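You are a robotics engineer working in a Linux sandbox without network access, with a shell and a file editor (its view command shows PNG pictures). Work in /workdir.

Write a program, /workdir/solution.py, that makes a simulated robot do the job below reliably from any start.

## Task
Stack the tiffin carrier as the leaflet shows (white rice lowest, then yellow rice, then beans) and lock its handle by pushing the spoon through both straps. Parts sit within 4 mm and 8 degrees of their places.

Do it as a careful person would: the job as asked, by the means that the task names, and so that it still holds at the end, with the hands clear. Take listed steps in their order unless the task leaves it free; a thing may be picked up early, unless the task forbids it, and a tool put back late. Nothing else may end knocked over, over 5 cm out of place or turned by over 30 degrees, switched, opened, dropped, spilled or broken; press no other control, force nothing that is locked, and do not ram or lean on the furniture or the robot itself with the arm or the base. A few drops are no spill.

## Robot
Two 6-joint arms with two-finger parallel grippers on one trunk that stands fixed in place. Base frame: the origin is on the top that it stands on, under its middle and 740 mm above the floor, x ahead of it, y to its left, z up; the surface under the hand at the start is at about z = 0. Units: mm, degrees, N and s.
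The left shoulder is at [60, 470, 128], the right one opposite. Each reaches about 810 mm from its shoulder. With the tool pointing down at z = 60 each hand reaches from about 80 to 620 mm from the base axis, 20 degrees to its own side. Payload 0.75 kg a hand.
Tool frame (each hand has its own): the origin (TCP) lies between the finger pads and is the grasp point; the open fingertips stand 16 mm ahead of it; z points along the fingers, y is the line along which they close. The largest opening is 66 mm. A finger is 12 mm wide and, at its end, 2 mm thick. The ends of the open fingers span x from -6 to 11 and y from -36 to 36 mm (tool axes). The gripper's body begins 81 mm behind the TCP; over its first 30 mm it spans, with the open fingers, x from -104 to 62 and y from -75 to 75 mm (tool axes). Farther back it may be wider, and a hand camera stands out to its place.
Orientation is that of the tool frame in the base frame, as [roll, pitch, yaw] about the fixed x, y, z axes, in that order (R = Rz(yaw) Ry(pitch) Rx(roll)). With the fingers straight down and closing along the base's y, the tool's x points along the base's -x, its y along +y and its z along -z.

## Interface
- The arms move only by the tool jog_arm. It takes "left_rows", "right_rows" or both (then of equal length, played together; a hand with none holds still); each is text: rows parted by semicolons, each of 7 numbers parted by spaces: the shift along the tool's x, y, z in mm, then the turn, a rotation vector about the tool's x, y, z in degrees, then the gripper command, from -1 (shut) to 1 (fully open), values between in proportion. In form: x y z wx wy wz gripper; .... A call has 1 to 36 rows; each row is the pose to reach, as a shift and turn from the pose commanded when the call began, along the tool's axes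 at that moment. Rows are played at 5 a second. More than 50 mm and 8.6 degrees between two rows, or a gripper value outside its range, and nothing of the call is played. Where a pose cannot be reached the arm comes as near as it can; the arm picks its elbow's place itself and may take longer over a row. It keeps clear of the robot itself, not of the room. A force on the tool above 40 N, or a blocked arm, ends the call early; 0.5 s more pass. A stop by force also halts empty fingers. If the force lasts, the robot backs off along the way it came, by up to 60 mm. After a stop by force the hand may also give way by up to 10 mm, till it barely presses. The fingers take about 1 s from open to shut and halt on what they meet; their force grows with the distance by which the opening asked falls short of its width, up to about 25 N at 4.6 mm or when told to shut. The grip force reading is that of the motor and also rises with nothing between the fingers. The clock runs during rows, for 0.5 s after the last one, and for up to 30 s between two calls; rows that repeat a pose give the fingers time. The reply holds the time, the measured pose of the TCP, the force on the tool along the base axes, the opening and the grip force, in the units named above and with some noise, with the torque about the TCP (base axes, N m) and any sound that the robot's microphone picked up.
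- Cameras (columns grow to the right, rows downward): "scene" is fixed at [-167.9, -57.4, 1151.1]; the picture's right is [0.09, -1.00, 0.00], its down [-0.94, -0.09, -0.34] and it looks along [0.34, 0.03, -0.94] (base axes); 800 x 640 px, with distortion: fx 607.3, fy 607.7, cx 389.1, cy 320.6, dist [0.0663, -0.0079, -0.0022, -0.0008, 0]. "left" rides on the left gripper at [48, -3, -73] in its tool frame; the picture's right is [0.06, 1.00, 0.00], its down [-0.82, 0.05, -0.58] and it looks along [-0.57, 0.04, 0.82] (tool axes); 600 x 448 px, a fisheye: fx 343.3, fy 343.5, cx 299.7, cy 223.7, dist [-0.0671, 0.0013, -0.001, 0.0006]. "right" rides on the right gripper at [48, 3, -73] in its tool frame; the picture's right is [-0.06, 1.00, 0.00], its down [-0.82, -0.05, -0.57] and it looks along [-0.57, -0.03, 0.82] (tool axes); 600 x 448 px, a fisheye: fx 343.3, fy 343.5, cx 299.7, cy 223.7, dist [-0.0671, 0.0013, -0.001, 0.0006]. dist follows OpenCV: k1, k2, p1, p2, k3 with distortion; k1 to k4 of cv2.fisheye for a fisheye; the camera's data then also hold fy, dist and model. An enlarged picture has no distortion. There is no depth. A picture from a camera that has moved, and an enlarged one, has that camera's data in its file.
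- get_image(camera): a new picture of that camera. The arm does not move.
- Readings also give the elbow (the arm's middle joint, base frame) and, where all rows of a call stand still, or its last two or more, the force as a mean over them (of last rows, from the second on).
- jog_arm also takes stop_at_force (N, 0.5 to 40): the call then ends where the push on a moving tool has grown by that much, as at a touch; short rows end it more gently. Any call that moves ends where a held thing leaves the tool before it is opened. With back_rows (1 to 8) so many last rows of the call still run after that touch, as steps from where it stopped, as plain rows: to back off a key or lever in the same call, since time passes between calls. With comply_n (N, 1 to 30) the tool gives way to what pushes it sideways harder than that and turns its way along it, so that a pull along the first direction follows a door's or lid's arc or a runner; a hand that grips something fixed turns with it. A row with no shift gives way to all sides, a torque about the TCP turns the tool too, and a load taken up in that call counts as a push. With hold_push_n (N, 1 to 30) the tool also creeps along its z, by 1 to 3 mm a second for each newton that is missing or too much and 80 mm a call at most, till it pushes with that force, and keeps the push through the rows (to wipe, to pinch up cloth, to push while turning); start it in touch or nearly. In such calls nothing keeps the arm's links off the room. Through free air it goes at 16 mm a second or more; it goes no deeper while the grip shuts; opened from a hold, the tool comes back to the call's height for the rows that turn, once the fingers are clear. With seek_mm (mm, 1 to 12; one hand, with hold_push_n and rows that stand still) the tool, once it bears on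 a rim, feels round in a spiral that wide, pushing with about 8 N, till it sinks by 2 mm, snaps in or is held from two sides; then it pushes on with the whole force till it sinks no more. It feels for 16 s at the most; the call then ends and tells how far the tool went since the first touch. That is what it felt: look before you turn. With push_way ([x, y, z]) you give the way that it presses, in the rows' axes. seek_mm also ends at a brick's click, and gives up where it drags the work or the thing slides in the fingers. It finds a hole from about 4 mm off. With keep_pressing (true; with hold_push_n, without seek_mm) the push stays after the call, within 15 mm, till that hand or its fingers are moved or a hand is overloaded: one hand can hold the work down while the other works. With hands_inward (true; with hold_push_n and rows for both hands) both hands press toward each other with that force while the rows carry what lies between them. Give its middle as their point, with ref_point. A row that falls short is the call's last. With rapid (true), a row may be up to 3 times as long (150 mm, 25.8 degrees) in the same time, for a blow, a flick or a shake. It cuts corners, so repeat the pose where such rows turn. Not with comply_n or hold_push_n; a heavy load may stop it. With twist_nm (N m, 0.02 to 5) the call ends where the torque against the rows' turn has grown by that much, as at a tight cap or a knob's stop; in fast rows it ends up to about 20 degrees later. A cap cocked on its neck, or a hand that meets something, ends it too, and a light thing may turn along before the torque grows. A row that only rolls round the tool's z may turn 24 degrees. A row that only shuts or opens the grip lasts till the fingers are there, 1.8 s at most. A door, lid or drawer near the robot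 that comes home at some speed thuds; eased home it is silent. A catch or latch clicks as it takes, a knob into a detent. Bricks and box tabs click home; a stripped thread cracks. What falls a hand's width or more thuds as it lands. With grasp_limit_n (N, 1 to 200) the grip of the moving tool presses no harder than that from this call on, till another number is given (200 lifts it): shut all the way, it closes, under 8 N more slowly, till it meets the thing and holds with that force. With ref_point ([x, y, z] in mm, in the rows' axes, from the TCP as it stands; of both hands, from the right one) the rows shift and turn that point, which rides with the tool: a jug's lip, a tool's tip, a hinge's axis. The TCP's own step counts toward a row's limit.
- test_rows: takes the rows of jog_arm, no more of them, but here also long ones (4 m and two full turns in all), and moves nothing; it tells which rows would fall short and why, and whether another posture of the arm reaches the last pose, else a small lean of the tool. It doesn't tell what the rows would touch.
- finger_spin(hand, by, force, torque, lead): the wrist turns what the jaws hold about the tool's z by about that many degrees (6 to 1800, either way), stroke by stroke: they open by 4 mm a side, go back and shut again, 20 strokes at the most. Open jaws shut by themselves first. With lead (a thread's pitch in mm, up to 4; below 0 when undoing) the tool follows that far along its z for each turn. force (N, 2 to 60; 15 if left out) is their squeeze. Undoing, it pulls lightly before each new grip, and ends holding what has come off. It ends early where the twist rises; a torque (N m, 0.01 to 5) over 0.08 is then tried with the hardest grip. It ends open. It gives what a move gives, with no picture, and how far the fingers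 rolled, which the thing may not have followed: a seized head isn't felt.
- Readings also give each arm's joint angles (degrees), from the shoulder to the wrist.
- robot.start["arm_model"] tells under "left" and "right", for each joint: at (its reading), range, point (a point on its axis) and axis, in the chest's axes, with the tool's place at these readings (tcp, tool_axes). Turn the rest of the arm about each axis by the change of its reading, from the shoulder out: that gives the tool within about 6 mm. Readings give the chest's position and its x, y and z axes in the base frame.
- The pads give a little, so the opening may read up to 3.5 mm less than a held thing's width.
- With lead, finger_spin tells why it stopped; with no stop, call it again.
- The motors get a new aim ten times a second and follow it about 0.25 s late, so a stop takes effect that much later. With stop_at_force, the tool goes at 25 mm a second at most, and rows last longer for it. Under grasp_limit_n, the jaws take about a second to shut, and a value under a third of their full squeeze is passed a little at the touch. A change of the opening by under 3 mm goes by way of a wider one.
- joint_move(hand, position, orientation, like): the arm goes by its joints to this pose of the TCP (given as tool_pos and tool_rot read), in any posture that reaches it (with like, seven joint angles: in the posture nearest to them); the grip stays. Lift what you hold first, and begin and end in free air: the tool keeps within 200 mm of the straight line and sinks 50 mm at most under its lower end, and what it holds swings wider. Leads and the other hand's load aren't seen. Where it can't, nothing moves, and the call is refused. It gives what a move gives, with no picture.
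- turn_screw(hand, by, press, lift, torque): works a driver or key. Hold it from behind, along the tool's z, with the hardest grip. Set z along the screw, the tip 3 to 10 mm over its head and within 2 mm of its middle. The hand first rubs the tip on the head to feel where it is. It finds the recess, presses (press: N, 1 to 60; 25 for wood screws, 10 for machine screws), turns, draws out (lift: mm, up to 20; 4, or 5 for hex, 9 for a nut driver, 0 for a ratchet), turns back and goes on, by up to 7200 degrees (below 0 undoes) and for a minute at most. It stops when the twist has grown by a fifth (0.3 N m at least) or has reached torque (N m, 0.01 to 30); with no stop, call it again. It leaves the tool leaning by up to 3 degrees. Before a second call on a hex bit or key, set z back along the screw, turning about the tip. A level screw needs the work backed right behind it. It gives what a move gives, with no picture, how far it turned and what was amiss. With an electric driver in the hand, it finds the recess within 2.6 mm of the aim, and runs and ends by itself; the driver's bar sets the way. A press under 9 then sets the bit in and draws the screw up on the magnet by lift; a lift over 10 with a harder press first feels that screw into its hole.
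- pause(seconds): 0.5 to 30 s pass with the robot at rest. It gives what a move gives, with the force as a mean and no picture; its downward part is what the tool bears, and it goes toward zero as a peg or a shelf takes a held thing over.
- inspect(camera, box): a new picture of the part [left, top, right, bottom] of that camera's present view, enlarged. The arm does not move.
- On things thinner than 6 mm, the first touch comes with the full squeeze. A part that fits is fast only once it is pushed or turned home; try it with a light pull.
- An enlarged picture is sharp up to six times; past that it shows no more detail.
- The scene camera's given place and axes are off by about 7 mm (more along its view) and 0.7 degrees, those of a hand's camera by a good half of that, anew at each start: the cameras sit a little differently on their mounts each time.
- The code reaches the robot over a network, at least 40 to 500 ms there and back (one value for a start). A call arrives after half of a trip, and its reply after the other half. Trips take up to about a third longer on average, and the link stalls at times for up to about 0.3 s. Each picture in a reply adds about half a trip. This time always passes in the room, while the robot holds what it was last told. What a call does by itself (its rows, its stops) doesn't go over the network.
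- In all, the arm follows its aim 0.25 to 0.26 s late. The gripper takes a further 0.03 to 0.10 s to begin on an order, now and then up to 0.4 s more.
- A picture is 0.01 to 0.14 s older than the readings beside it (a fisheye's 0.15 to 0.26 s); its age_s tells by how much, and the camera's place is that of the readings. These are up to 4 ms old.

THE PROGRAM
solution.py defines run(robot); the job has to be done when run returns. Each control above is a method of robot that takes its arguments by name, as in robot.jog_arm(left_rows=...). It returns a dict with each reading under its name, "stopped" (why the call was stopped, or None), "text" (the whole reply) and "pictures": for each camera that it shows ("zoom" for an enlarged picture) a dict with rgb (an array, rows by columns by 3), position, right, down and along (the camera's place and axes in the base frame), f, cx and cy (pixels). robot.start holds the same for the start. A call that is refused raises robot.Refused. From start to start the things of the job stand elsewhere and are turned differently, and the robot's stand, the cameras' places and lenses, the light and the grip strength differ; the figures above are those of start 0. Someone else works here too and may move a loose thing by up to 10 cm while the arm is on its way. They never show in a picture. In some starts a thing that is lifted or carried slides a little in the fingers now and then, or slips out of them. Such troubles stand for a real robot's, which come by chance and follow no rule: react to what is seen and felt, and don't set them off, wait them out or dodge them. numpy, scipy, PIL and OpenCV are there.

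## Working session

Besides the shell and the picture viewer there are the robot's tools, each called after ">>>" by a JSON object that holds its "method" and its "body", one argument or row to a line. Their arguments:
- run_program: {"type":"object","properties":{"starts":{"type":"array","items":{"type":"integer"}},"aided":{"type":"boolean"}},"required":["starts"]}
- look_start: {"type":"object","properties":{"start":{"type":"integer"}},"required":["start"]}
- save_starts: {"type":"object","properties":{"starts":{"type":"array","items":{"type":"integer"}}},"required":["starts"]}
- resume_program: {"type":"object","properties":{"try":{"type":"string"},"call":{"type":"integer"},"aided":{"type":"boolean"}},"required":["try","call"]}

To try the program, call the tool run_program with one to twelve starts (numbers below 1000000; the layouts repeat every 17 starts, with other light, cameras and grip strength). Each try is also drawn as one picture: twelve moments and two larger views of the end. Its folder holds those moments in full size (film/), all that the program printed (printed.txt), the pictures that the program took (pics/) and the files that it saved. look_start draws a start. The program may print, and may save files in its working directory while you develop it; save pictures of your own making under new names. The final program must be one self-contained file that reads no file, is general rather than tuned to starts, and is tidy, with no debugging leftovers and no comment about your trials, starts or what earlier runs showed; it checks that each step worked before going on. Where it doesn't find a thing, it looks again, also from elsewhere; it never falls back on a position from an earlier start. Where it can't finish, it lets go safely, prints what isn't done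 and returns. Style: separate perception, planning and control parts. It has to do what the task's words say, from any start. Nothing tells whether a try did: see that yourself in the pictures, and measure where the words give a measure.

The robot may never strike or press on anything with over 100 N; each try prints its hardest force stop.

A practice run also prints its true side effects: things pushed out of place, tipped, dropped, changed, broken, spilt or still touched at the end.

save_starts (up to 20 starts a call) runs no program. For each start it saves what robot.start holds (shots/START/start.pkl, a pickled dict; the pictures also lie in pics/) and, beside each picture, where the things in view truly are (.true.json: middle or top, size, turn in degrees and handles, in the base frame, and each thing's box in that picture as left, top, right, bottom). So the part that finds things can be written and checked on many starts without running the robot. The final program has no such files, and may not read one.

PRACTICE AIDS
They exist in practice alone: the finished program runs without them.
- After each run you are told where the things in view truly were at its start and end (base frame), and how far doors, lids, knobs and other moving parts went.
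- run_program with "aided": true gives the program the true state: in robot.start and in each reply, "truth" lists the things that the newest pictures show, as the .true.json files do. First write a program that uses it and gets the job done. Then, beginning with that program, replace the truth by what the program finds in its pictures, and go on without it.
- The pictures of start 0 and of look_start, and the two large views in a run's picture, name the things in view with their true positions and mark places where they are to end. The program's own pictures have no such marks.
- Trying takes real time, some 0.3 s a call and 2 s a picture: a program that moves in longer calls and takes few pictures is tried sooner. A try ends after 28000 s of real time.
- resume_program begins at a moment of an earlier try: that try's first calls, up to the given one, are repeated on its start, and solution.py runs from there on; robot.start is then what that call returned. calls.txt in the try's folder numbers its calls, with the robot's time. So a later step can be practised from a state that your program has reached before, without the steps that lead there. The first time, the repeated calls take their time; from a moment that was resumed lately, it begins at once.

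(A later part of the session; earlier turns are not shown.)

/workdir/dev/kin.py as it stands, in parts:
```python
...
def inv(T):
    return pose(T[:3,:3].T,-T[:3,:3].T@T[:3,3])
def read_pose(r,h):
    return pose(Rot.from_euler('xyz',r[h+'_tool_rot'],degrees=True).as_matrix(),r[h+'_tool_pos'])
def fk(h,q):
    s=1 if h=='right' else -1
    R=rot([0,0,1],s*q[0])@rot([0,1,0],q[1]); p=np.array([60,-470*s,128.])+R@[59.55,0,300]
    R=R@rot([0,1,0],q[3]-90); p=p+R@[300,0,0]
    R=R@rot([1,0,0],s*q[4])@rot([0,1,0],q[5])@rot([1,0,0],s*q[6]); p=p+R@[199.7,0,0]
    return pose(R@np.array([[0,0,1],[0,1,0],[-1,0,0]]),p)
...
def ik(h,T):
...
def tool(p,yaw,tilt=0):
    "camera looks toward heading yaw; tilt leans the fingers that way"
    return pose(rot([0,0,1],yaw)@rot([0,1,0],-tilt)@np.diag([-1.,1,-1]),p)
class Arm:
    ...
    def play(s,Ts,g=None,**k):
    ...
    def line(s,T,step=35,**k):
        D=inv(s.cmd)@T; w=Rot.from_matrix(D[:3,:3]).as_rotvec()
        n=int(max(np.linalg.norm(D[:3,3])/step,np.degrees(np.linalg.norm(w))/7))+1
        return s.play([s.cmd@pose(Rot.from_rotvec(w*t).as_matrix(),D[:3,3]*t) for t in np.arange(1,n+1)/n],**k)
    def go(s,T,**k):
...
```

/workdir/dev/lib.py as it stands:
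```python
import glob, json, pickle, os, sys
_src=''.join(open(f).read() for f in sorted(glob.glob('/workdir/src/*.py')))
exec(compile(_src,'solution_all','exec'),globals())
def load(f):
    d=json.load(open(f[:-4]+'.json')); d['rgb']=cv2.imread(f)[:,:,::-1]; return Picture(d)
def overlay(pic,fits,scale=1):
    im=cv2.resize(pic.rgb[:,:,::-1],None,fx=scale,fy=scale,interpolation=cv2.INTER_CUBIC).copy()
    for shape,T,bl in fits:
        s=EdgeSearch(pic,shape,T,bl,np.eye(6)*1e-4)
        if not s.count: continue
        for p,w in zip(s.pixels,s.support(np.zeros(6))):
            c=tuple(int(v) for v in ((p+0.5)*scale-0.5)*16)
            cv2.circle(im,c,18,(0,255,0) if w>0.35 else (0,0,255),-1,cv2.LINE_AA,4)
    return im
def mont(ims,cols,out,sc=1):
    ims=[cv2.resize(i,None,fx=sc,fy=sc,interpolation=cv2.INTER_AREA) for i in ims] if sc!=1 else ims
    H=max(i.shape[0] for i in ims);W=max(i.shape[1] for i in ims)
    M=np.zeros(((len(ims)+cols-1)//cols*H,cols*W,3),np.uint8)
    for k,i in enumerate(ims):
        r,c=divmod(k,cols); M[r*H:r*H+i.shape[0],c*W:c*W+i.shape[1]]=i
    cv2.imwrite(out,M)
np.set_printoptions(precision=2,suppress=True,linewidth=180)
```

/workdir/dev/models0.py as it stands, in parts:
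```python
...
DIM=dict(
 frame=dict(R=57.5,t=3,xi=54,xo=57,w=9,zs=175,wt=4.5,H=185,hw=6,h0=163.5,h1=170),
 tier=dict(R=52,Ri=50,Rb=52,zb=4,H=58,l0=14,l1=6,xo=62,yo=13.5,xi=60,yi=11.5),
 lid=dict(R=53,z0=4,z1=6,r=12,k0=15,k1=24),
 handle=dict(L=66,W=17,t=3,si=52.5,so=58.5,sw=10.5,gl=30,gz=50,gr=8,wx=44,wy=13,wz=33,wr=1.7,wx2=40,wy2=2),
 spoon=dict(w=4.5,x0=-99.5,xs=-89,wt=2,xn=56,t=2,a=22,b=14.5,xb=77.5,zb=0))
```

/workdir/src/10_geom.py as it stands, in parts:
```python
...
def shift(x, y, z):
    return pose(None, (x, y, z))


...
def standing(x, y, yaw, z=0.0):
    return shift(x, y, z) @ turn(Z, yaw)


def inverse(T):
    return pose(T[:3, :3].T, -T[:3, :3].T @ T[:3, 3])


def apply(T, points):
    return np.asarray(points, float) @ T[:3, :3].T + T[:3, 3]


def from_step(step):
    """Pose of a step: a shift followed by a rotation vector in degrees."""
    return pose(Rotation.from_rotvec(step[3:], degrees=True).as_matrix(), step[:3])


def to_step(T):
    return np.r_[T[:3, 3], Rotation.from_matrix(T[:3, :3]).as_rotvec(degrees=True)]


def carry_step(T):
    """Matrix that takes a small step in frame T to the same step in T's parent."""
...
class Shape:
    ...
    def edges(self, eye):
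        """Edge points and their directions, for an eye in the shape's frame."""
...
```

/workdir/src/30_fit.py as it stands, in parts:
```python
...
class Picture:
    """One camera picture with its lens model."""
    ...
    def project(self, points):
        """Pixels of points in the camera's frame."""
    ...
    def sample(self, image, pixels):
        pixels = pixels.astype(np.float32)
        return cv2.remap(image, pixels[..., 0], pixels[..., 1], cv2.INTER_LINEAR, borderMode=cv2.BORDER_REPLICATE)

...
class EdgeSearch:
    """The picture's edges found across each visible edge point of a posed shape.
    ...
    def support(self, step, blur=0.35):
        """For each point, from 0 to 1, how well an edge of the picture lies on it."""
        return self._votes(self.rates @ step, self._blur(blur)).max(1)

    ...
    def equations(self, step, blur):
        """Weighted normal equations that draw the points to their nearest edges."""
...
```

>>> {"method": "run_program", "body": {
  "starts": [0,14],
  "aided": true
}}

```text
start 0: the program ran to its end; ended at 191 s after 143 calls; force stops 0; side effects: none; picture: runs/009_start0/film.png
truly, at the start (base frame, mm): tiffin carrier frame middle [229.0, -57.0, 92.0], turned -44.0 degrees; deep tiffin tier middle [328.0, -232.0, 29.0], turned -95.0 degrees; medium tiffin tier middle [278.0, 173.0, 25.0], turned 11.0 degrees; shallow tiffin tier middle [408.0, -34.0, 21.0], turned 143.0 degrees; tiffin lid middle [309.0, -496.0, 12.0], turned 117.0 degrees; carrier handle middle [445.0, 255.0, 29.0], turned 108.0 degrees; locking spoon middle [193.0, -303.0, 23.0], turned -116.0 degrees; spoon block middle [190.0, -310.0, 12.0], turned -116.0 degrees; leaflet middle [595.0, -393.0, 133.0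], turned -91.0 degrees
truly, at the end (base frame, mm): tiffin carrier frame middle [229.0, -57.0, 92.0], turned -44.0 degrees; deep tiffin tier middle [328.0, -232.0, 29.0], turned -95.0 degrees; medium tiffin tier middle [278.0, 173.0, 25.0], turned 11.0 degrees; shallow tiffin tier middle [408.0, -34.0, 21.0], turned 143.0 degrees; tiffin lid middle [309.0, -496.0, 12.0], turned 117.0 degrees; carrier handle middle [445.0, 255.0, 29.0], turned 108.0 degrees; locking spoon middle [193.0, -303.0, 23.0], turned -116.0 degrees; spoon block middle [190.0, -310.0, 12.0], turned -116.0 degrees
skip shallow tiffin tier 15 0

start 14: the program ran to its end; ended at 200 s after 150 calls; force stops 1, the hardest at 40 N; side effects: none; picture: runs/009_start14/film.png
truly, at the start (base frame, mm): tiffin carrier frame middle [270.0, 76.0, 92.0], turned 2.0 degrees; deep tiffin tier middle [152.0, -121.0, 29.0], turned 12.0 degrees; medium tiffin tier middle [224.0, 399.0, 25.0], turned -159.0 degrees; shallow tiffin tier middle [131.0, 236.0, 21.0], turned 103.0 degrees; tiffin lid middle [315.0, -336.0, 12.0], turned -93.0 degrees; carrier handle middle [432.0, 122.0, 29.0], turned -178.0 degrees; locking spoon middle [183.0, -333.0, 23.0], turned -69.0 degrees; leaflet middle [563.0, -216.0, 133.0], turned -92.0 degrees; spoon block middle [185.0, -340.0, 12.0], turned -69.0 degrees
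truly, at the end (base frame, mm): tiffin carrier frame middle [270.0, 76.0, 92.0], turned 2.0 degrees; deep tiffin tier middle [152.0, -121.0, 29.0], turned 12.0 degrees; medium tiffin tier middle [224.0, 399.0, 25.0], turned -159.0 degrees; shallow tiffin tier middle [131.0, 236.0, 21.0], turned 103.0 degrees; tiffin lid middle [315.0, -336.0, 12.0], turned -93.0 degrees; carrier handle middle [432.0, 122.0, 29.0], turned -178.0 degrees; locking spoon middle [183.0, -333.0, 23.0], turned -69.0 degrees; spoon block middle [185.0, -340.0, 12.0], turned -69.0 degrees; leaflet middle [563.0, -216.0, 133.0], turned -92.0 degrees
STOP stopped in row 4 (left hand): the force on the tool passed its limit at 40 N (the readings are from after the stop); the commanded pose is now the measured one
```

```bash
cd /workdir/dev; cat > meas.py <<'EOF'
from models0 import *
import time
B=dict(frame=frame,tier=tier,lid=lid,handle=handle,spoon=spoon)
def kind(n): return [k for k in ('tier','frame','lid','handle','spoon') if k in n][0]
data=[]
for run in ('009_start0','009_start14'):
    for h,t,z,r,Q in pickle.load(open(f'../runs/{run}/log.pkl','rb')):
        k=kind(t['name']); data.append(dict(k=k,h=h,t=t,pic=Picture(z),r=r,Q=Q))
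def shp(e,d):
    if e['k']=='tier': d=dict(d,H=d['H']-58+e['t']['size'][2])
    return B[e['k']](d)
if __name__=='__main__':
  ims=[]
  for e in data:
    t=e['t']; W=standing(*t['centre'][:2],t['yaw'],26 if e['k']=='spoon' else 0); e['W']=W
    C=e['pic'].given_pose; g=inverse(C)@W
    A=carry_step(inverse(g)@shift(0,0,-100)); S=A@np.diag([5,5,5,2.5,2.5,2.5])**2@A.T+np.diag([1,1,1,.1,.1,1])
    s=shp(e,DIM[e['k']]); t0=time.time(); f=Fit([e['pic']],s,g,S); e['T']=f.T
    E=to_step(inverse(C)@W@inverse(f.T))
    print(e['k'],e['h'],f.count,round(f.quality,2),E,round(time.time()-t0,1))
    ims.append(overlay(e['pic'],[(s,f.T,[])]))
  pickle.dump([e['T'] for e in data],open('Ts.pkl','wb'))
  mont(ims[:24],6,'a.png',0.5)
EOF
python3 meas.py; grep -n . ../runs/009_start14/calls.txt | sed -n 1,3p
```

```text
handle left 366 0.57 [ 2.59  0.24  0.55  0.21 -0.18 -3.63] 0.2
handle left 432 0.61 [ 4.4   0.56 10.9   0.78  3.87 -1.17] 0.2
handle left 383 0.6 [ 0.15  0.97  2.93 -2.35  1.2  -3.07] 0.2
handle left 423 0.49 [ 2.36  3.01 -2.68 -2.46  2.13 -2.53] 0.2
tier left 338 0.56 [ 0.15 -1.41  4.12  0.81  0.63 -4.12] 0.1
tier left 365 0.58 [ 6.14  1.12 10.71  1.15  3.54 -0.48] 0.2
tier left 397 0.55 [ 4.83  4.6   5.22 -2.35  1.26 -1.95] 0.2
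tier left 370 0.64 [ 4.45  2.22 10.56  2.29  2.67 -1.16] 0.2
tier left 375 0.65 [-2.47  2.34  2.99 -0.77  2.37 -3.7 ] 0.2
spoon right 198 0.62 [ 2.53 -0.23 -6.56  0.97  0.47  2.08] 0.1
spoon right 203 0.66 [-0.37  1.12  0.24 -1.13 -1.6   0.21] 0.1
spoon right 203 0.56 [ 1.78  4.83 -4.84 -1.58 -0.1   1.85] 0.1
spoon right 203 0.53 [ 1.67  2.91 -6.83 -1.32  0.52  2.15] 0.1
lid right 209 0.85 [ 4.43  2.53 -4.94  0.73  1.54  0.17] 0.1
lid right 218 0.78 [ 1.3   4.88  0.86 -1.56  0.62  1.92] 0.1
lid right 219 0.79 [ 2.5   0.9  -1.77  1.47  0.95  2.07] 0.1
tier right 350 0.56 [ 2.    0.05 -6.01  0.84  0.68  0.92] 0.2
tier right 416 0.51 [-3.89  2.1  -1.17  0.84 -0.74  0.31] 0.2
tier right 387 0.52 [ 4.55  2.21 -5.35  0.08 -0.08  2.67] 0.2
frame right 663 0.54 [10.1  -0.65 -5.37  1.38 -1.78  2.79] 0.3
frame right 642 0.45 [-8.72 -0.08 -2.61  1.13  0.21 -0.  ] 0.2
frame right 656 0.55 [ 8.87  4.29 -6.07 -0.07 -0.8   2.56] 0.3
frame right 635 0.5 [-1.41 -6.62 -2.16  0.86 -1.39  0.99] 0.3
handle left 375 0.55 [ 2.68 -1.92 -4.49 -0.08  1.36 -3.78] 0.2
handle left 318 0.55 [ 3.77  0.34  5.07  0.63  3.59 -2.1 ] 0.2
handle left 425 0.5 [ 2.91  0.01 -1.61 -0.91  1.15 -3.81] 0.2
handle left 451 0.55 [ 1.29  1.57  1.52 -0.83  2.84 -3.48] 0.2
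tier left 333 0.6 [-0.67 -1.24  0.97  0.74  0.31 -2.44] 0.1
tier left 360 0.59 [ 7.5   0.54  5.97  0.76  2.26 -0.75] 0.2
tier left 407 0.52 [ 4.28  1.6   3.3  -1.85  2.55 -1.87] 0.2
tier left 367 0.68 [ 2.32 -0.93 -0.08  1.36 -0.24 -1.83] 0.2
tier left 391 0.59 [ 9.38  1.29  4.44  1.58  2.15 -1.14] 0.2
tier left 373 0.62 [ 1.91  0.76  1.92 -1.86  1.55 -2.53] 0.2
spoon right 203 0.65 [-0.2  -0.65 -0.27  0.48  0.83 -5.79] 0.1
spoon right 204 0.66 [-3.84  1.65  0.5  -1.61  1.46 -6.04] 0.1
spoon right 203 0.55 [-5.5   6.34  0.26 -0.62  2.48 -5.74] 0.1
spoon right 197 0.72 [-4.29  2.45 -1.97 -1.22  2.36 -6.27] 0.1
lid right 210 0.82 [-3.23 -0.98  0.42  0.67 -0.85  0.29] 0.1
lid right 218 0.8 [ 0.7   1.56  3.39 -0.77 -0.03 -3.49] 0.1
lid right 207 0.77 [ 0.01 -0.99  1.21  1.07 -0.26 -4.68] 0.1
tier right 353 0.48 [-4.91 -2.21  2.03  1.12  0.2  -3.58] 0.2
tier right 369 0.5 [-7.3  -1.17  3.52 -0.12 -0.47 -5.76] 0.2
tier right 417 0.48 [-1.68 -0.67  1.21  1.03  0.64 -3.29] 0.2
frame right 668 0.59 [-14.54  -0.29   5.24   1.51   3.84  -5.86] 0.3
frame right 658 0.5 [-15.39  -0.9    4.51   0.62   2.84  -6.29] 0.3
frame right 624 0.48 [-6.52 -3.45  4.66  0.64  2.83 -4.42] 0.3
frame right 654 0.53 [-19.25  -0.48   3.81   1.05   3.59  -6.01] 0.3
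1:1 0.2 s get_image
2:2 1.3 s jog_arm
3:3 3.3 s jog_arm
```

View /workdir/dev/a.png

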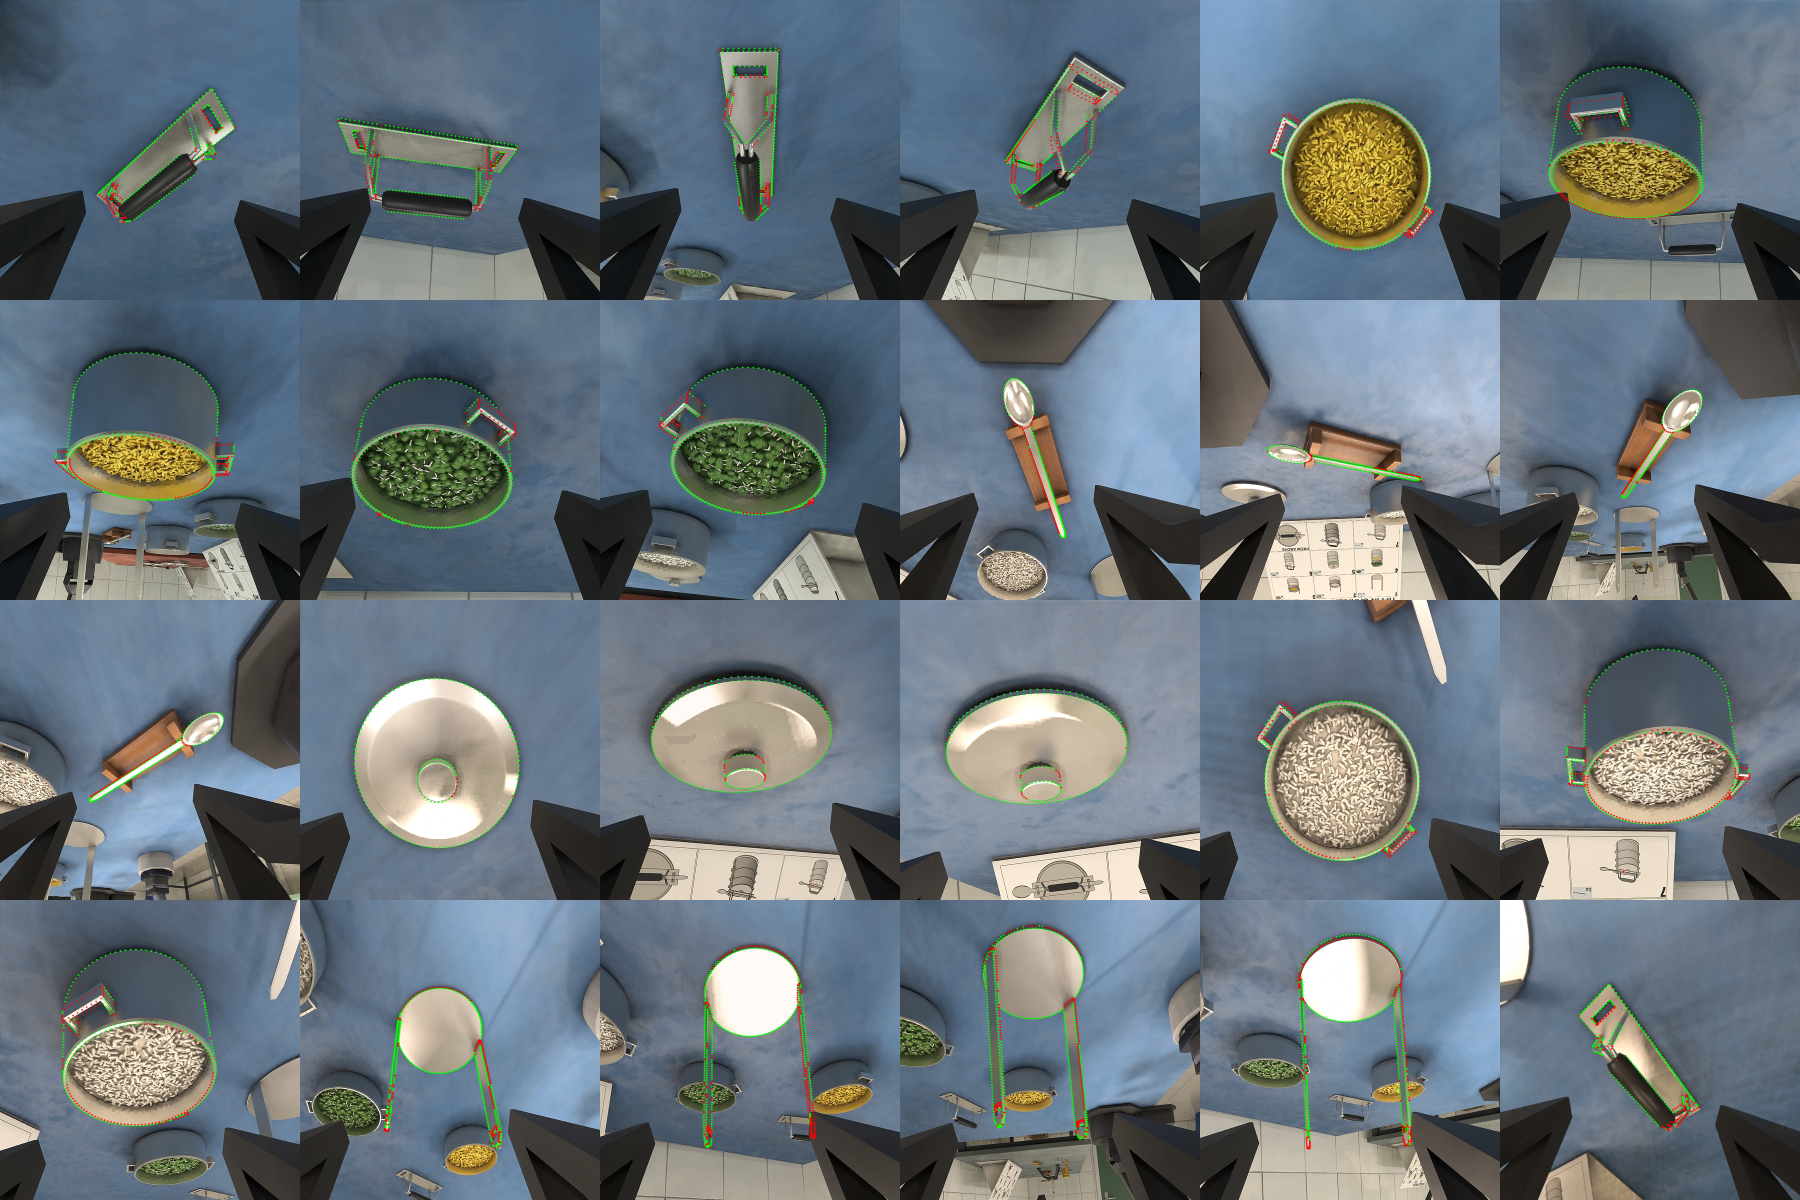

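```bash
cd /workdir/dev; cat > meas2.py <<'EOF'
from meas import *
from scipy.spatial import cKDTree
for e,T in zip(data,pickle.load(open('Ts.pkl','rb'))): e['T']=T; e['pics']=[e['pic']]
def tru(s,n): return [t for t in json.load(open(f'../shots/{s}/pics/000_scene.true.json'))['things'] if n in t['name']][0]
def add(run,s,n,files):
    t=tru(s,n); k=kind(t['name']); pics=[load(f'../runs/{run}/pics/{f:03d}_zoom.png') for f in files]
    e=dict(k=k,t=t,pics=pics,pic=pics[0]); W=standing(*t['centre'][:2],t['yaw'],26 if k=='spoon' else 0)
    g=inverse(pics[0].given_pose)@W; A=carry_step(inverse(g)); a=0.5 if '003' in run else 2.5
    e['T']=Fit(pics,shp(e,DIM[k]),g,A@np.diag([5,5,5,a,a,a])**2@A.T+np.diag([1,1,1,.1,.1,1])).T; data.append(e)
add('003_start3',3,'frame',[1,2]); add('003_start2',2,'frame',[1,2]); add('007_start3',3,'frame',[23,24,25,26])
add('003_start3',3,'deep',[3]); add('003_start3',3,'shallow',[5]); add('003_start2',2,'deep',[3]);add('003_start2',2,'shallow',[5]); add('007_start3',3,'deep',[33,34,35])
add('003_start2',2,'handle',[7]); add('003_start3',3,'lid',[6]); add('007_start3',3,'lid',[60]); add('003_start3',3,'locking',[8]); add('007_start3',3,'locking',[43,44,45])
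FIX=dict(frame=['H'],tier=['xo','H'],lid=['R','k1'],handle=['L'],spoon=['x0','xb','xn'])
for k in sys.argv[1:]:
  d=dict(DIM[k]); names=[n for n in d if n not in FIX[k]]; es=[e for e in data if e['k']==k]
  for it,blur in enumerate([1.5,1.2,1,.8,.7,.6,.5,.4,.35,.3,.25,.25,.2,.2]):
    H=np.eye(len(names))*0.3; b=np.zeros(len(names)); back=[]; q=[]; cache={}
    for e in es:
        key=e['t']['size'][2]
        if key not in cache: cache[key]=(shp(e,d),[shp(e,dict(d,**{n:d[n]+0.002})) for n in names],[shp(e,dict(d,**{n:d[n]-0.002})) for n in names])
        s,sp,sm=cache[key]; eye=inverse(e['T'])[:3,3]; P0=s.edges(eye)[0]; tree=cKDTree(P0)
        D=[]
        for a,m in zip(sp,sm):
            P=a.edges(eye)[0]; D.append((P-P0)/0.002 if len(P)==len(P0) and abs(P-P0).max()<.02 else (P0-m.edges(eye)[0])/0.002)
        n=len(names); HH=np.zeros((6+n,6+n)); bb=np.zeros(6+n)
        for p in e['pics']:
            S=EdgeSearch(p,s,e['T'],[],np.eye(6)*1e-6,least=3*blur)
            if not S.count: continue
            q.append(S.support(np.zeros(6)).mean())
            idx=tree.query(S.points)[1]; S.rates=np.c_[S.rates,np.array([(dd[idx]*S.rates[:,:3]).sum(1) for dd in D]).T]
            h,g=S.equations(np.zeros(6+n),blur); HH+=h; bb+=g
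        Hi=np.linalg.inv(HH[:6,:6]+np.eye(6)*0.05); H+=HH[6:,6:]-HH[6:,:6]@Hi@HH[:6,6:]; b+=bb[6:]-HH[6:,:6]@Hi@bb[:6]; back.append((Hi,HH[:6,6:],bb[:6]))
    dd=np.linalg.solve(H,b)
    for n,v in zip(names,dd): d[n]+=v
    for e,(Hi,C,g) in zip(es,back): e['T']=e['T']@from_step(Hi@(g-C@dd))
    if it in(3,7):
        for e in es: e['T']=Fit(e['pics'],shp(e,d),e['T'],np.diag([2,2,2,1,1,1.])).T
  print(k,round(np.mean(q),2),{n:round(float(v),2) for n,v in d.items()})
  pickle.dump((d,[(e['pics'],e['T'],e['t']) for e in es]),open(f'dim_{k}.pkl','wb'))
EOF
python3 meas2.py frame tier lid handle spoon
cat > rect.py <<'EOF'
from models0 import *
def rect(pic,T,o,u,v,ur,vr,px):
    us=np.arange(ur[0],ur[1],1/px); vs=np.arange(vr[1],vr[0],-1/px)
    P=np.array(o)+us[None,:,None]*u+vs[:,None,None]*v
    im=pic.sample(pic.rgb,pic.project(apply(T,P)))[:,:,::-1].copy()
    st=5 if px>9 else 10
    for a in np.arange(np.ceil(ur[0]/st)*st,ur[1],st):
        x=int((a-ur[0])*px); cv2.line(im,(x,0),(x,8),(0,255,255)); cv2.putText(im,'%d'%a,(x-8,20),0,.35,(0,255,255))
        for b in np.arange(np.ceil(vr[0]/st)*st,vr[1],st): cv2.circle(im,(x,int((vr[1]-b)*px)),1,(0,0,255),-1)
    for b in np.arange(np.ceil(vr[0]/st)*st,vr[1],st):
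        y=int((vr[1]-b)*px); cv2.putText(im,'%d'%b,(2,y+3),0,.35,(0,255,255))
    return im
if __name__=='__main__':
    d,es=pickle.load(open('dim_frame.pkl','rb')); ims=[]
    p,T,_=es[-3]; ims+=[rect(p[1],T,(d['xi'],0,0),Y,Z,(-15,15),(155,190),12),rect(p[1],T,(-d['xo'],0,0),Y,Z,(-15,15),(155,190),12)]
    p,T,_=es[-1]; ims+=[rect(p[1],T,(d['xi'],0,0),Y,Z,(-15,15),(155,190),12)]
    d,es=pickle.load(open('dim_tier.pkl','rb')); p,T,_=es[-1]
    ims+=[rect(p[1],T,(0,0,58-d['l1']),X,Y,(40,70),(-17,18),12),rect(p[2],T,(0,0,58-d['l1']),X,Y,(-70,-40),(-17,18),12)]
    mont(ims,5,'a.png')
EOF
python3 rect.py
```

```text
frame 0.68 {'R': 57.69, 't': 2.98, 'xi': 55.15, 'xo': 57.54, 'w': 8.86, 'zs': 177.22, 'wt': 5.03, 'H': 185.0, 'hw': 8.89, 'h0': 167.82, 'h1': 167.82}
tier 0.67 {'R': 51.91, 'Ri': 50.28, 'Rb': 51.84, 'zb': 4.07, 'H': 58.0, 'l0': 16.86, 'l1': 8.12, 'xo': 62.0, 'yo': 12.74, 'xi': 62.0, 'yi': 12.74}
lid 0.83 {'R': 53.0, 'z0': 4.39, 'z1': 6.34, 'r': 11.8, 'k0': 15.14, 'k1': 24.0}
handle 0.72 {'L': 66.0, 'W': 16.98, 't': 2.89, 'si': 53.47, 'so': 59.04, 'sw': 10.19, 'gl': 30.0, 'gz': 50.29, 'gr': 7.72, 'wx': 44.01, 'wy': 14.03, 'wz': 30.19, 'wr': 1.62, 'wx2': 39.57, 'wy2': 1.8}
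spoon 0.85 {'w': 3.97, 'x0': -99.5, 'xs': -91.28, 'wt': 1.77, 'xn': 56.0, 't': -0.0, 'a': 20.63, 'b': 14.24, 'xb': 77.5, 'zb': 0.32}
```

View /workdir/dev/a.png

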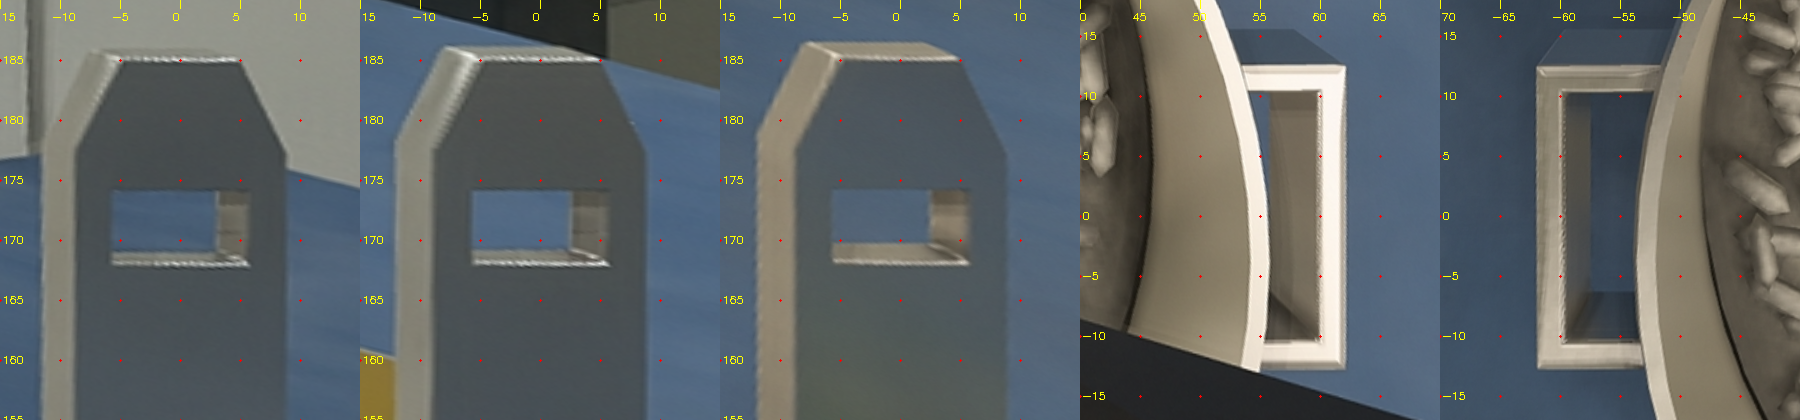

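```bash
cd /workdir/dev; cat >> models0.py <<'EOF'
DIM['frame']=dict(R=57.7,t=3,xi=55,xo=57.5,w=9,zs=177,wt=5,H=185,hw=5.6,h0=168,h1=174)
DIM['tier']=dict(R=52,Ri=50.3,Rb=51.9,zb=4,H=58,l0=17,l1=8,xo=62,yo=12.7,xi=59.8,yi=10.5)
DIM['spoon']=dict(w=4,x0=-99.5,xs=-91.3,wt=1.8,xn=56,t=2,a=20.6,b=14.3,xb=77.5,zb=0.3)
EOF
sed -i "s/spoon=\['x0','xb','xn'\]/spoon=['x0','xn','t']/; s/\[1.5,1.2,1,.8,.7,.6,.5,.4,.35,.3,.25,.25,.2,.2\]/[.6,.5,.5,.4,.4,.35,.35,.3,.3,.3,.25,.25,.2,.2,.2,.2]/" meas2.py; python3 meas.py >/dev/null; python3 meas2.py frame tier spoon
cat > r2.py <<'EOF'
from rect import *
d,es=pickle.load(open('dim_spoon.pkl','rb')); ims=[]
p,T,_=es[0]; ims.append(rect(p[0],T,(0,0,0),X,Y,(-105,105),(-28,28),7))
p,T,_=es[1]; ims.append(rect(p[0],T,(0,4*np.sign(inverse(T)[1,3]),0),X,Z,(-105,105),(-28,18),7))
p,T,_=es[-1]; ims.append(rect(p[0],T,(0,0,0),X,Y,(-105,105),(-28,28),7))
# leaflet picture, by a homography on the handle plate's corners
im=cv2.imread('../runs/003_start2/pics/014_zoom.png')
src=np.float32([[450,274],[406,339],[639,560],[690,495]]); dst=np.float32([[-66,17],[-66,-17],[66,-17],[66,17]])
Hm=cv2.getPerspectiveTransform(src,np.float32((dst*[1,-1]+[95,25])*7))
w=cv2.warpPerspective(im,Hm,(1470,350),flags=cv2.INTER_CUBIC)
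for a in range(-90,115,10): cv2.line(w,((a+95)*7,0),((a+95)*7,12),(0,0,255)); cv2.putText(w,str(a),((a+95)*7-10,24),0,.4,(0,0,255))
ims.append(w)
cv2.imwrite('a.png',np.vstack(ims))
EOF
python3 r2.py
```

```text
frame 0.68 {'R': 57.7, 't': 2.97, 'xi': 55.16, 'xo': 57.55, 'w': 8.86, 'zs': 177.21, 'wt': 5.03, 'H': 185.0, 'hw': 5.73, 'h0': 167.92, 'h1': 174.22}
tier 0.72 {'R': 51.91, 'Ri': 50.27, 'Rb': 51.82, 'zb': 4.08, 'H': 58.0, 'l0': 16.81, 'l1': 8.14, 'xo': 62.0, 'yo': 12.74, 'xi': 59.62, 'yi': 10.34}
spoon 0.79 {'w': 3.89, 'x0': -99.5, 'xs': -91.13, 'wt': 1.64, 'xn': 56.0, 't': 2.0, 'a': 20.44, 'b': 14.06, 'xb': 77.59, 'zb': 0.24}
```

View /workdir/dev/a.png

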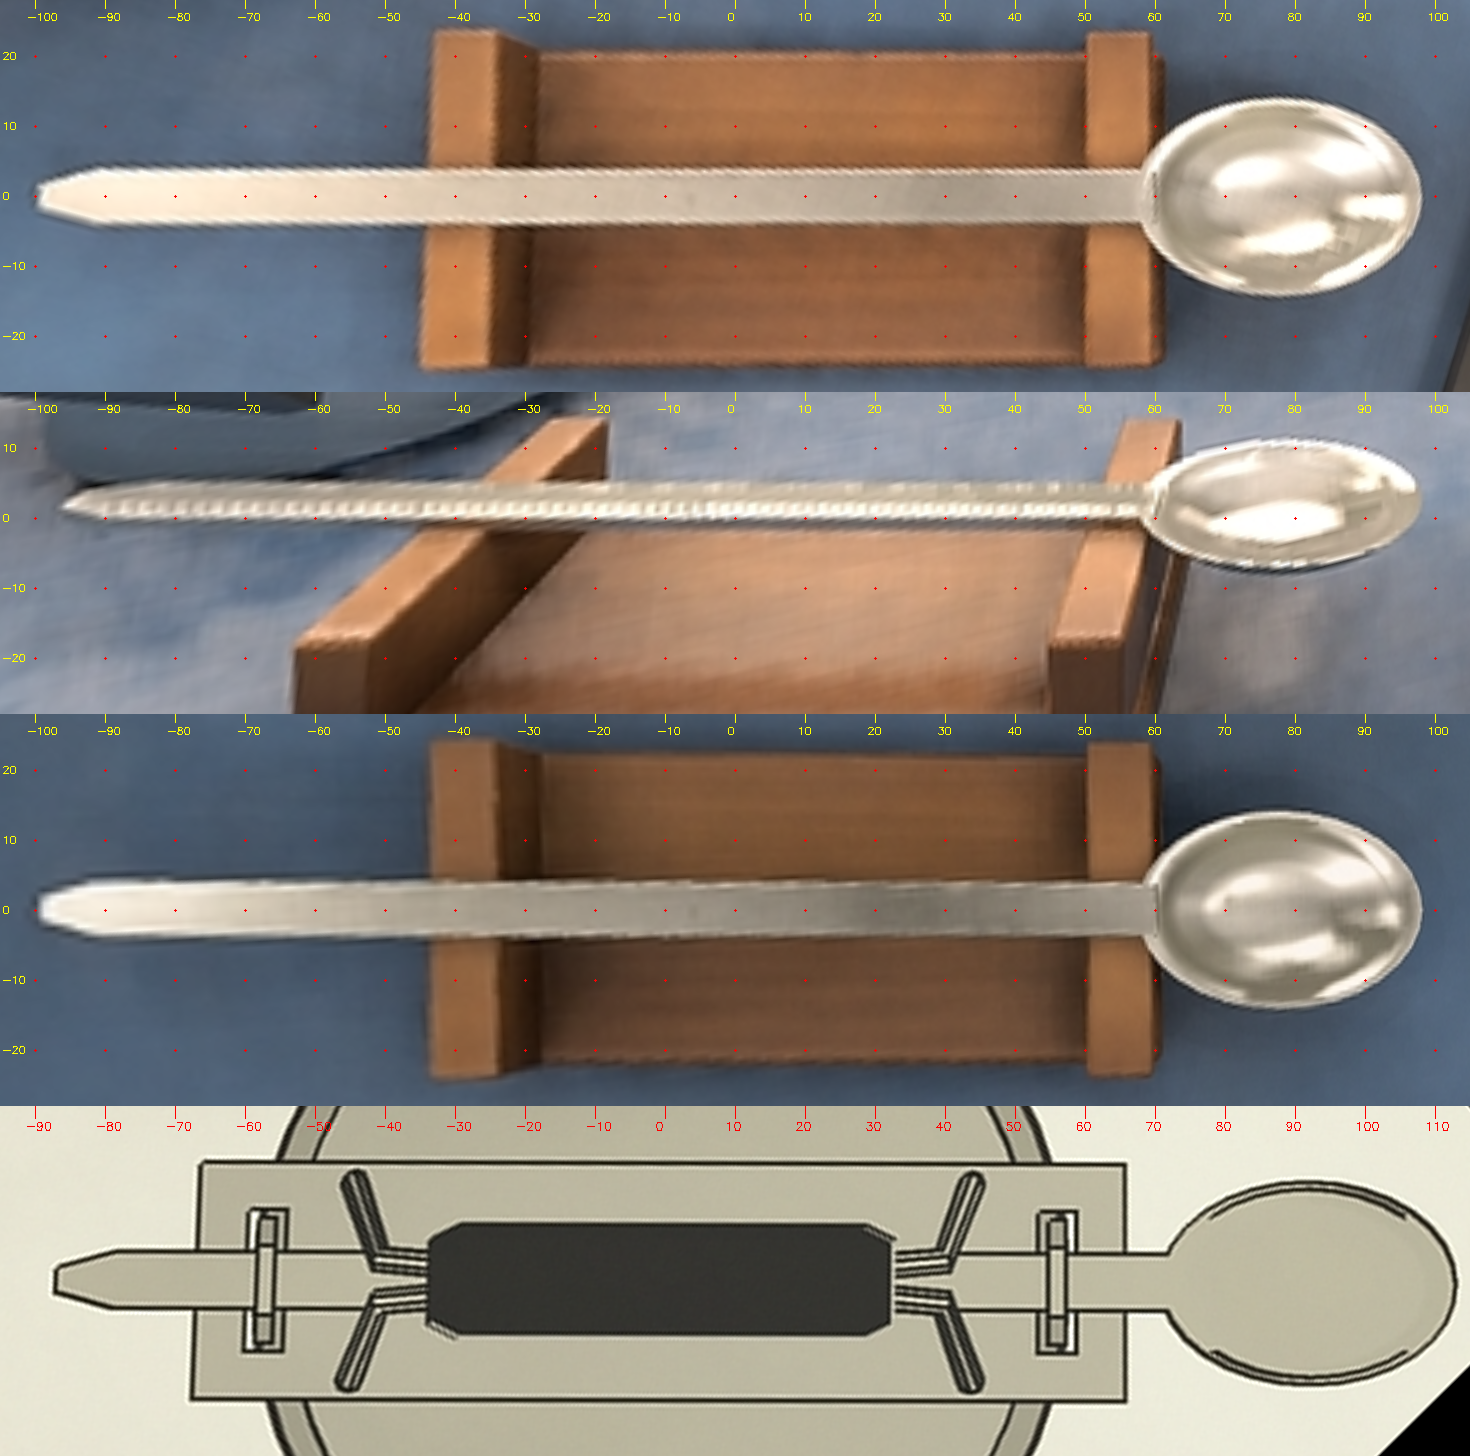

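```bash
cd /workdir/dev; cat > he.py <<'EOF'
from lib import *
from kin import read_pose
ims=[]
for h in HANDS:
    acc=[]
    for s in list(range(17))+[17,18,20,34,35,37]:
        st=pickle.load(open(f'../shots/{s}/start.pkl','rb')); p=Picture(st['pictures'][h])
        M=inverse(read_pose(st,h))@p.given_pose
        if s<4: print(h,s,to_step(M),st[h+'_grip_width'],p.centre,p.focal)
        acc.append(p.rgb.max(2)<70)
    ims.append(cv2.cvtColor((np.mean(acc,0)*255).astype(np.uint8),cv2.COLOR_GRAY2BGR))
f=cv2.imread('../runs/009_start14/film.png'); ims.append(cv2.resize(f[:600],None,fx=.9375,fy=.9375))
cv2.imwrite('a.png',np.vstack([np.hstack(ims[:2]),ims[2]]))
EOF
python3 he.py; grep -n -i -v "jog_arm$\|pause$\|inspect$\|get_image$" ../runs/009_start14/calls.txt
```

```text
left 0 [ 47.28  -2.71 -73.38 -28.1  -26.41  83.6 ] 66.1 [299.7 223.7] [343.3 343.5]
left 1 [ 47.81  -3.17 -73.28 -28.16 -26.4   83.65] 66.0 [299.7 223.7] [343.3 343.5]
left 2 [ 47.72  -2.59 -73.28 -27.99 -26.45  83.65] 66.0 [299.7 223.7] [343.3 343.5]
left 3 [ 47.31  -3.03 -73.62 -28.12 -26.44  83.59] 65.5 [299.7 223.7] [343.3 343.5]
right 0 [ 47.91   3.52 -72.68 -26.87 -28.48  90.25] 65.8 [299.7 223.7] [343.3 343.5]
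right 1 [ 46.76   2.58 -72.98 -26.92 -28.54  90.2 ] 66.1 [299.7 223.7] [343.3 343.5]
right 2 [ 48.39   2.93 -72.9  -26.82 -28.56  90.21] 66.2 [299.7 223.7] [343.3 343.5]
right 3 [ 47.09   3.58 -72.83 -26.92 -28.63  90.15] 66.0 [299.7 223.7] [343.3 343.5]
```

View /workdir/dev/a.png

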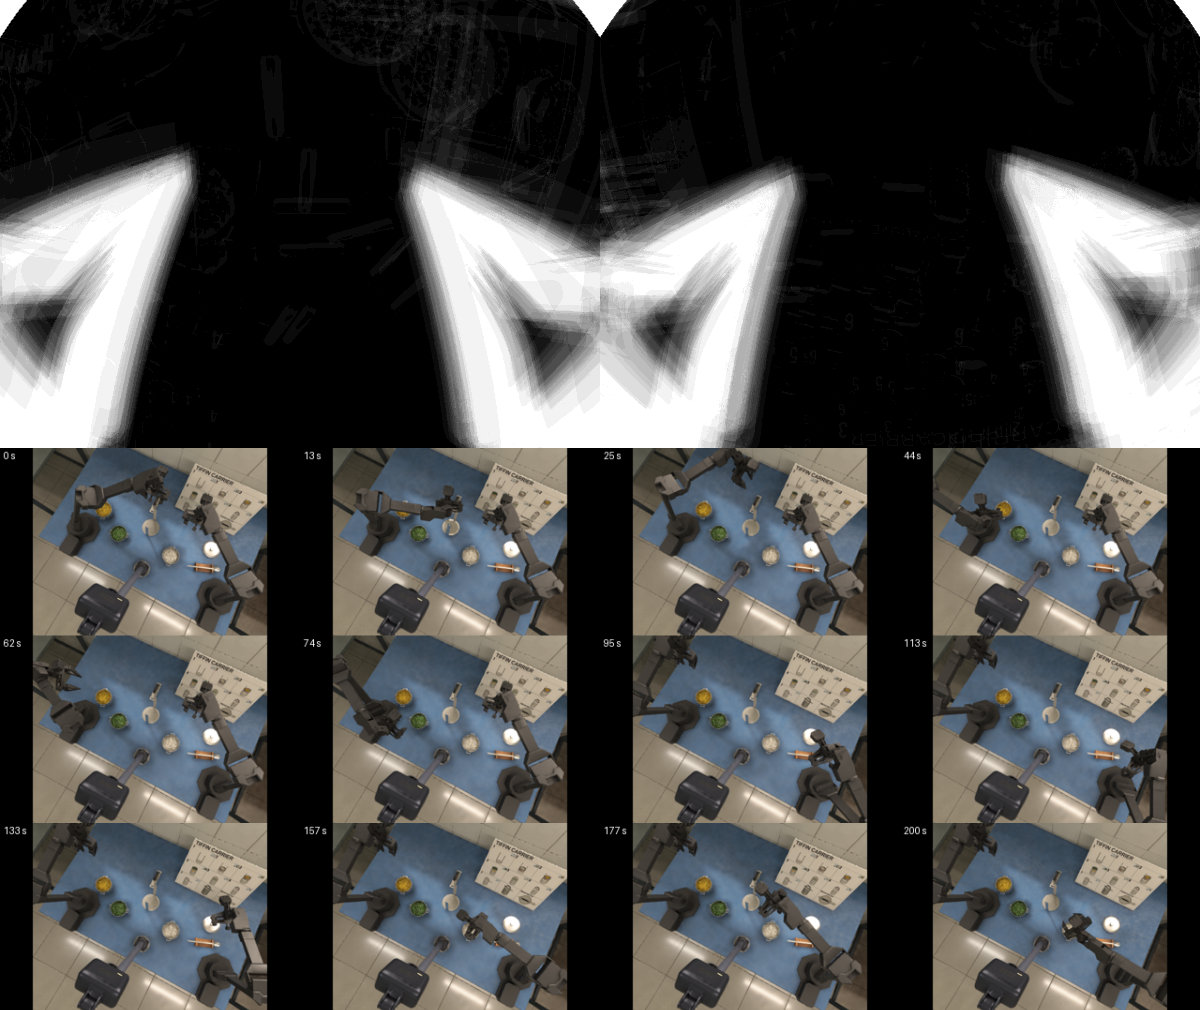

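```bash
cd /workdir; cat dev/kin.py > solution.py; cat >> solution.py <<'EOF'
import pickle
def run(robot):
    log=[]
    for h,y in (('left',400),('right',-400)):
        a=Arm(robot,h); u=a.cmd.copy(); u[2,3]=240; a.line(u); a.go(tool([250,y,240],0))
        for g in (1,0.2,-0.5):
            a.play([a.cmd]*5,g=g)
            r=robot.inspect(camera=h,box=[150,70,450,370])
            log.append((h,r['pictures']['zoom'],{k:v for k,v in r.items() if k not in('pictures','truth')}))
    pickle.dump(log,open('log.pkl','wb'))
EOF
cd dev; cat > err.py <<'EOF'
from meas import *
from kin import fk, ik, read_pose
Ts=pickle.load(open('Ts.pkl','rb'))
def jac(h,q):
    T=fk(h,q); return np.array([to_step(inverse(T)@fk(h,np.array(q)+0.01*np.eye(7)[i]))/0.01 for i in (0,1,3,4,5,6)]).T
for i,(e,T) in enumerate(zip(data,Ts)):
    if e['k'] in('lid','spoon'): continue
    t=e['t']; W=standing(*t['centre'][:2],t['yaw']); h=e['h']; R=read_pose(e['r'],h); M=inverse(R)@e['pic'].given_pose
    true=W@inverse(T)@inverse(M); q=ik(h,R)
    print(i,h,e['k'][:4],q[[0,1,3,4,5,6]].round(0),(ik(h,true)-q)[[0,1,3,4,5,6]].round(1),(true[:3,3]-R[:3,3]).round(1))
EOF
python3 err.py
```

```text
Traceback (most recent call last):
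  File "/workdir/dev/err.py", line 8, in <module>
    t=e['t']; W=standing(*t['centre'][:2],t['yaw']); h=e['h']; R=read_pose(e['r'],h); M=inverse(R)@e['pic'].given_pose
                                                                 ~~~~~~~~~^^^^^^^^^^
  File "/workdir/dev/kin.py", line 13, in read_pose
    return pose(Rot.from_euler('xyz',r[h+'_tool_rot'],degrees=True).as_matrix(),r[h+'_tool_pos'])
                                     ~^^^^^^^^^^^^^^^
KeyError: 'left_tool_rot'
```

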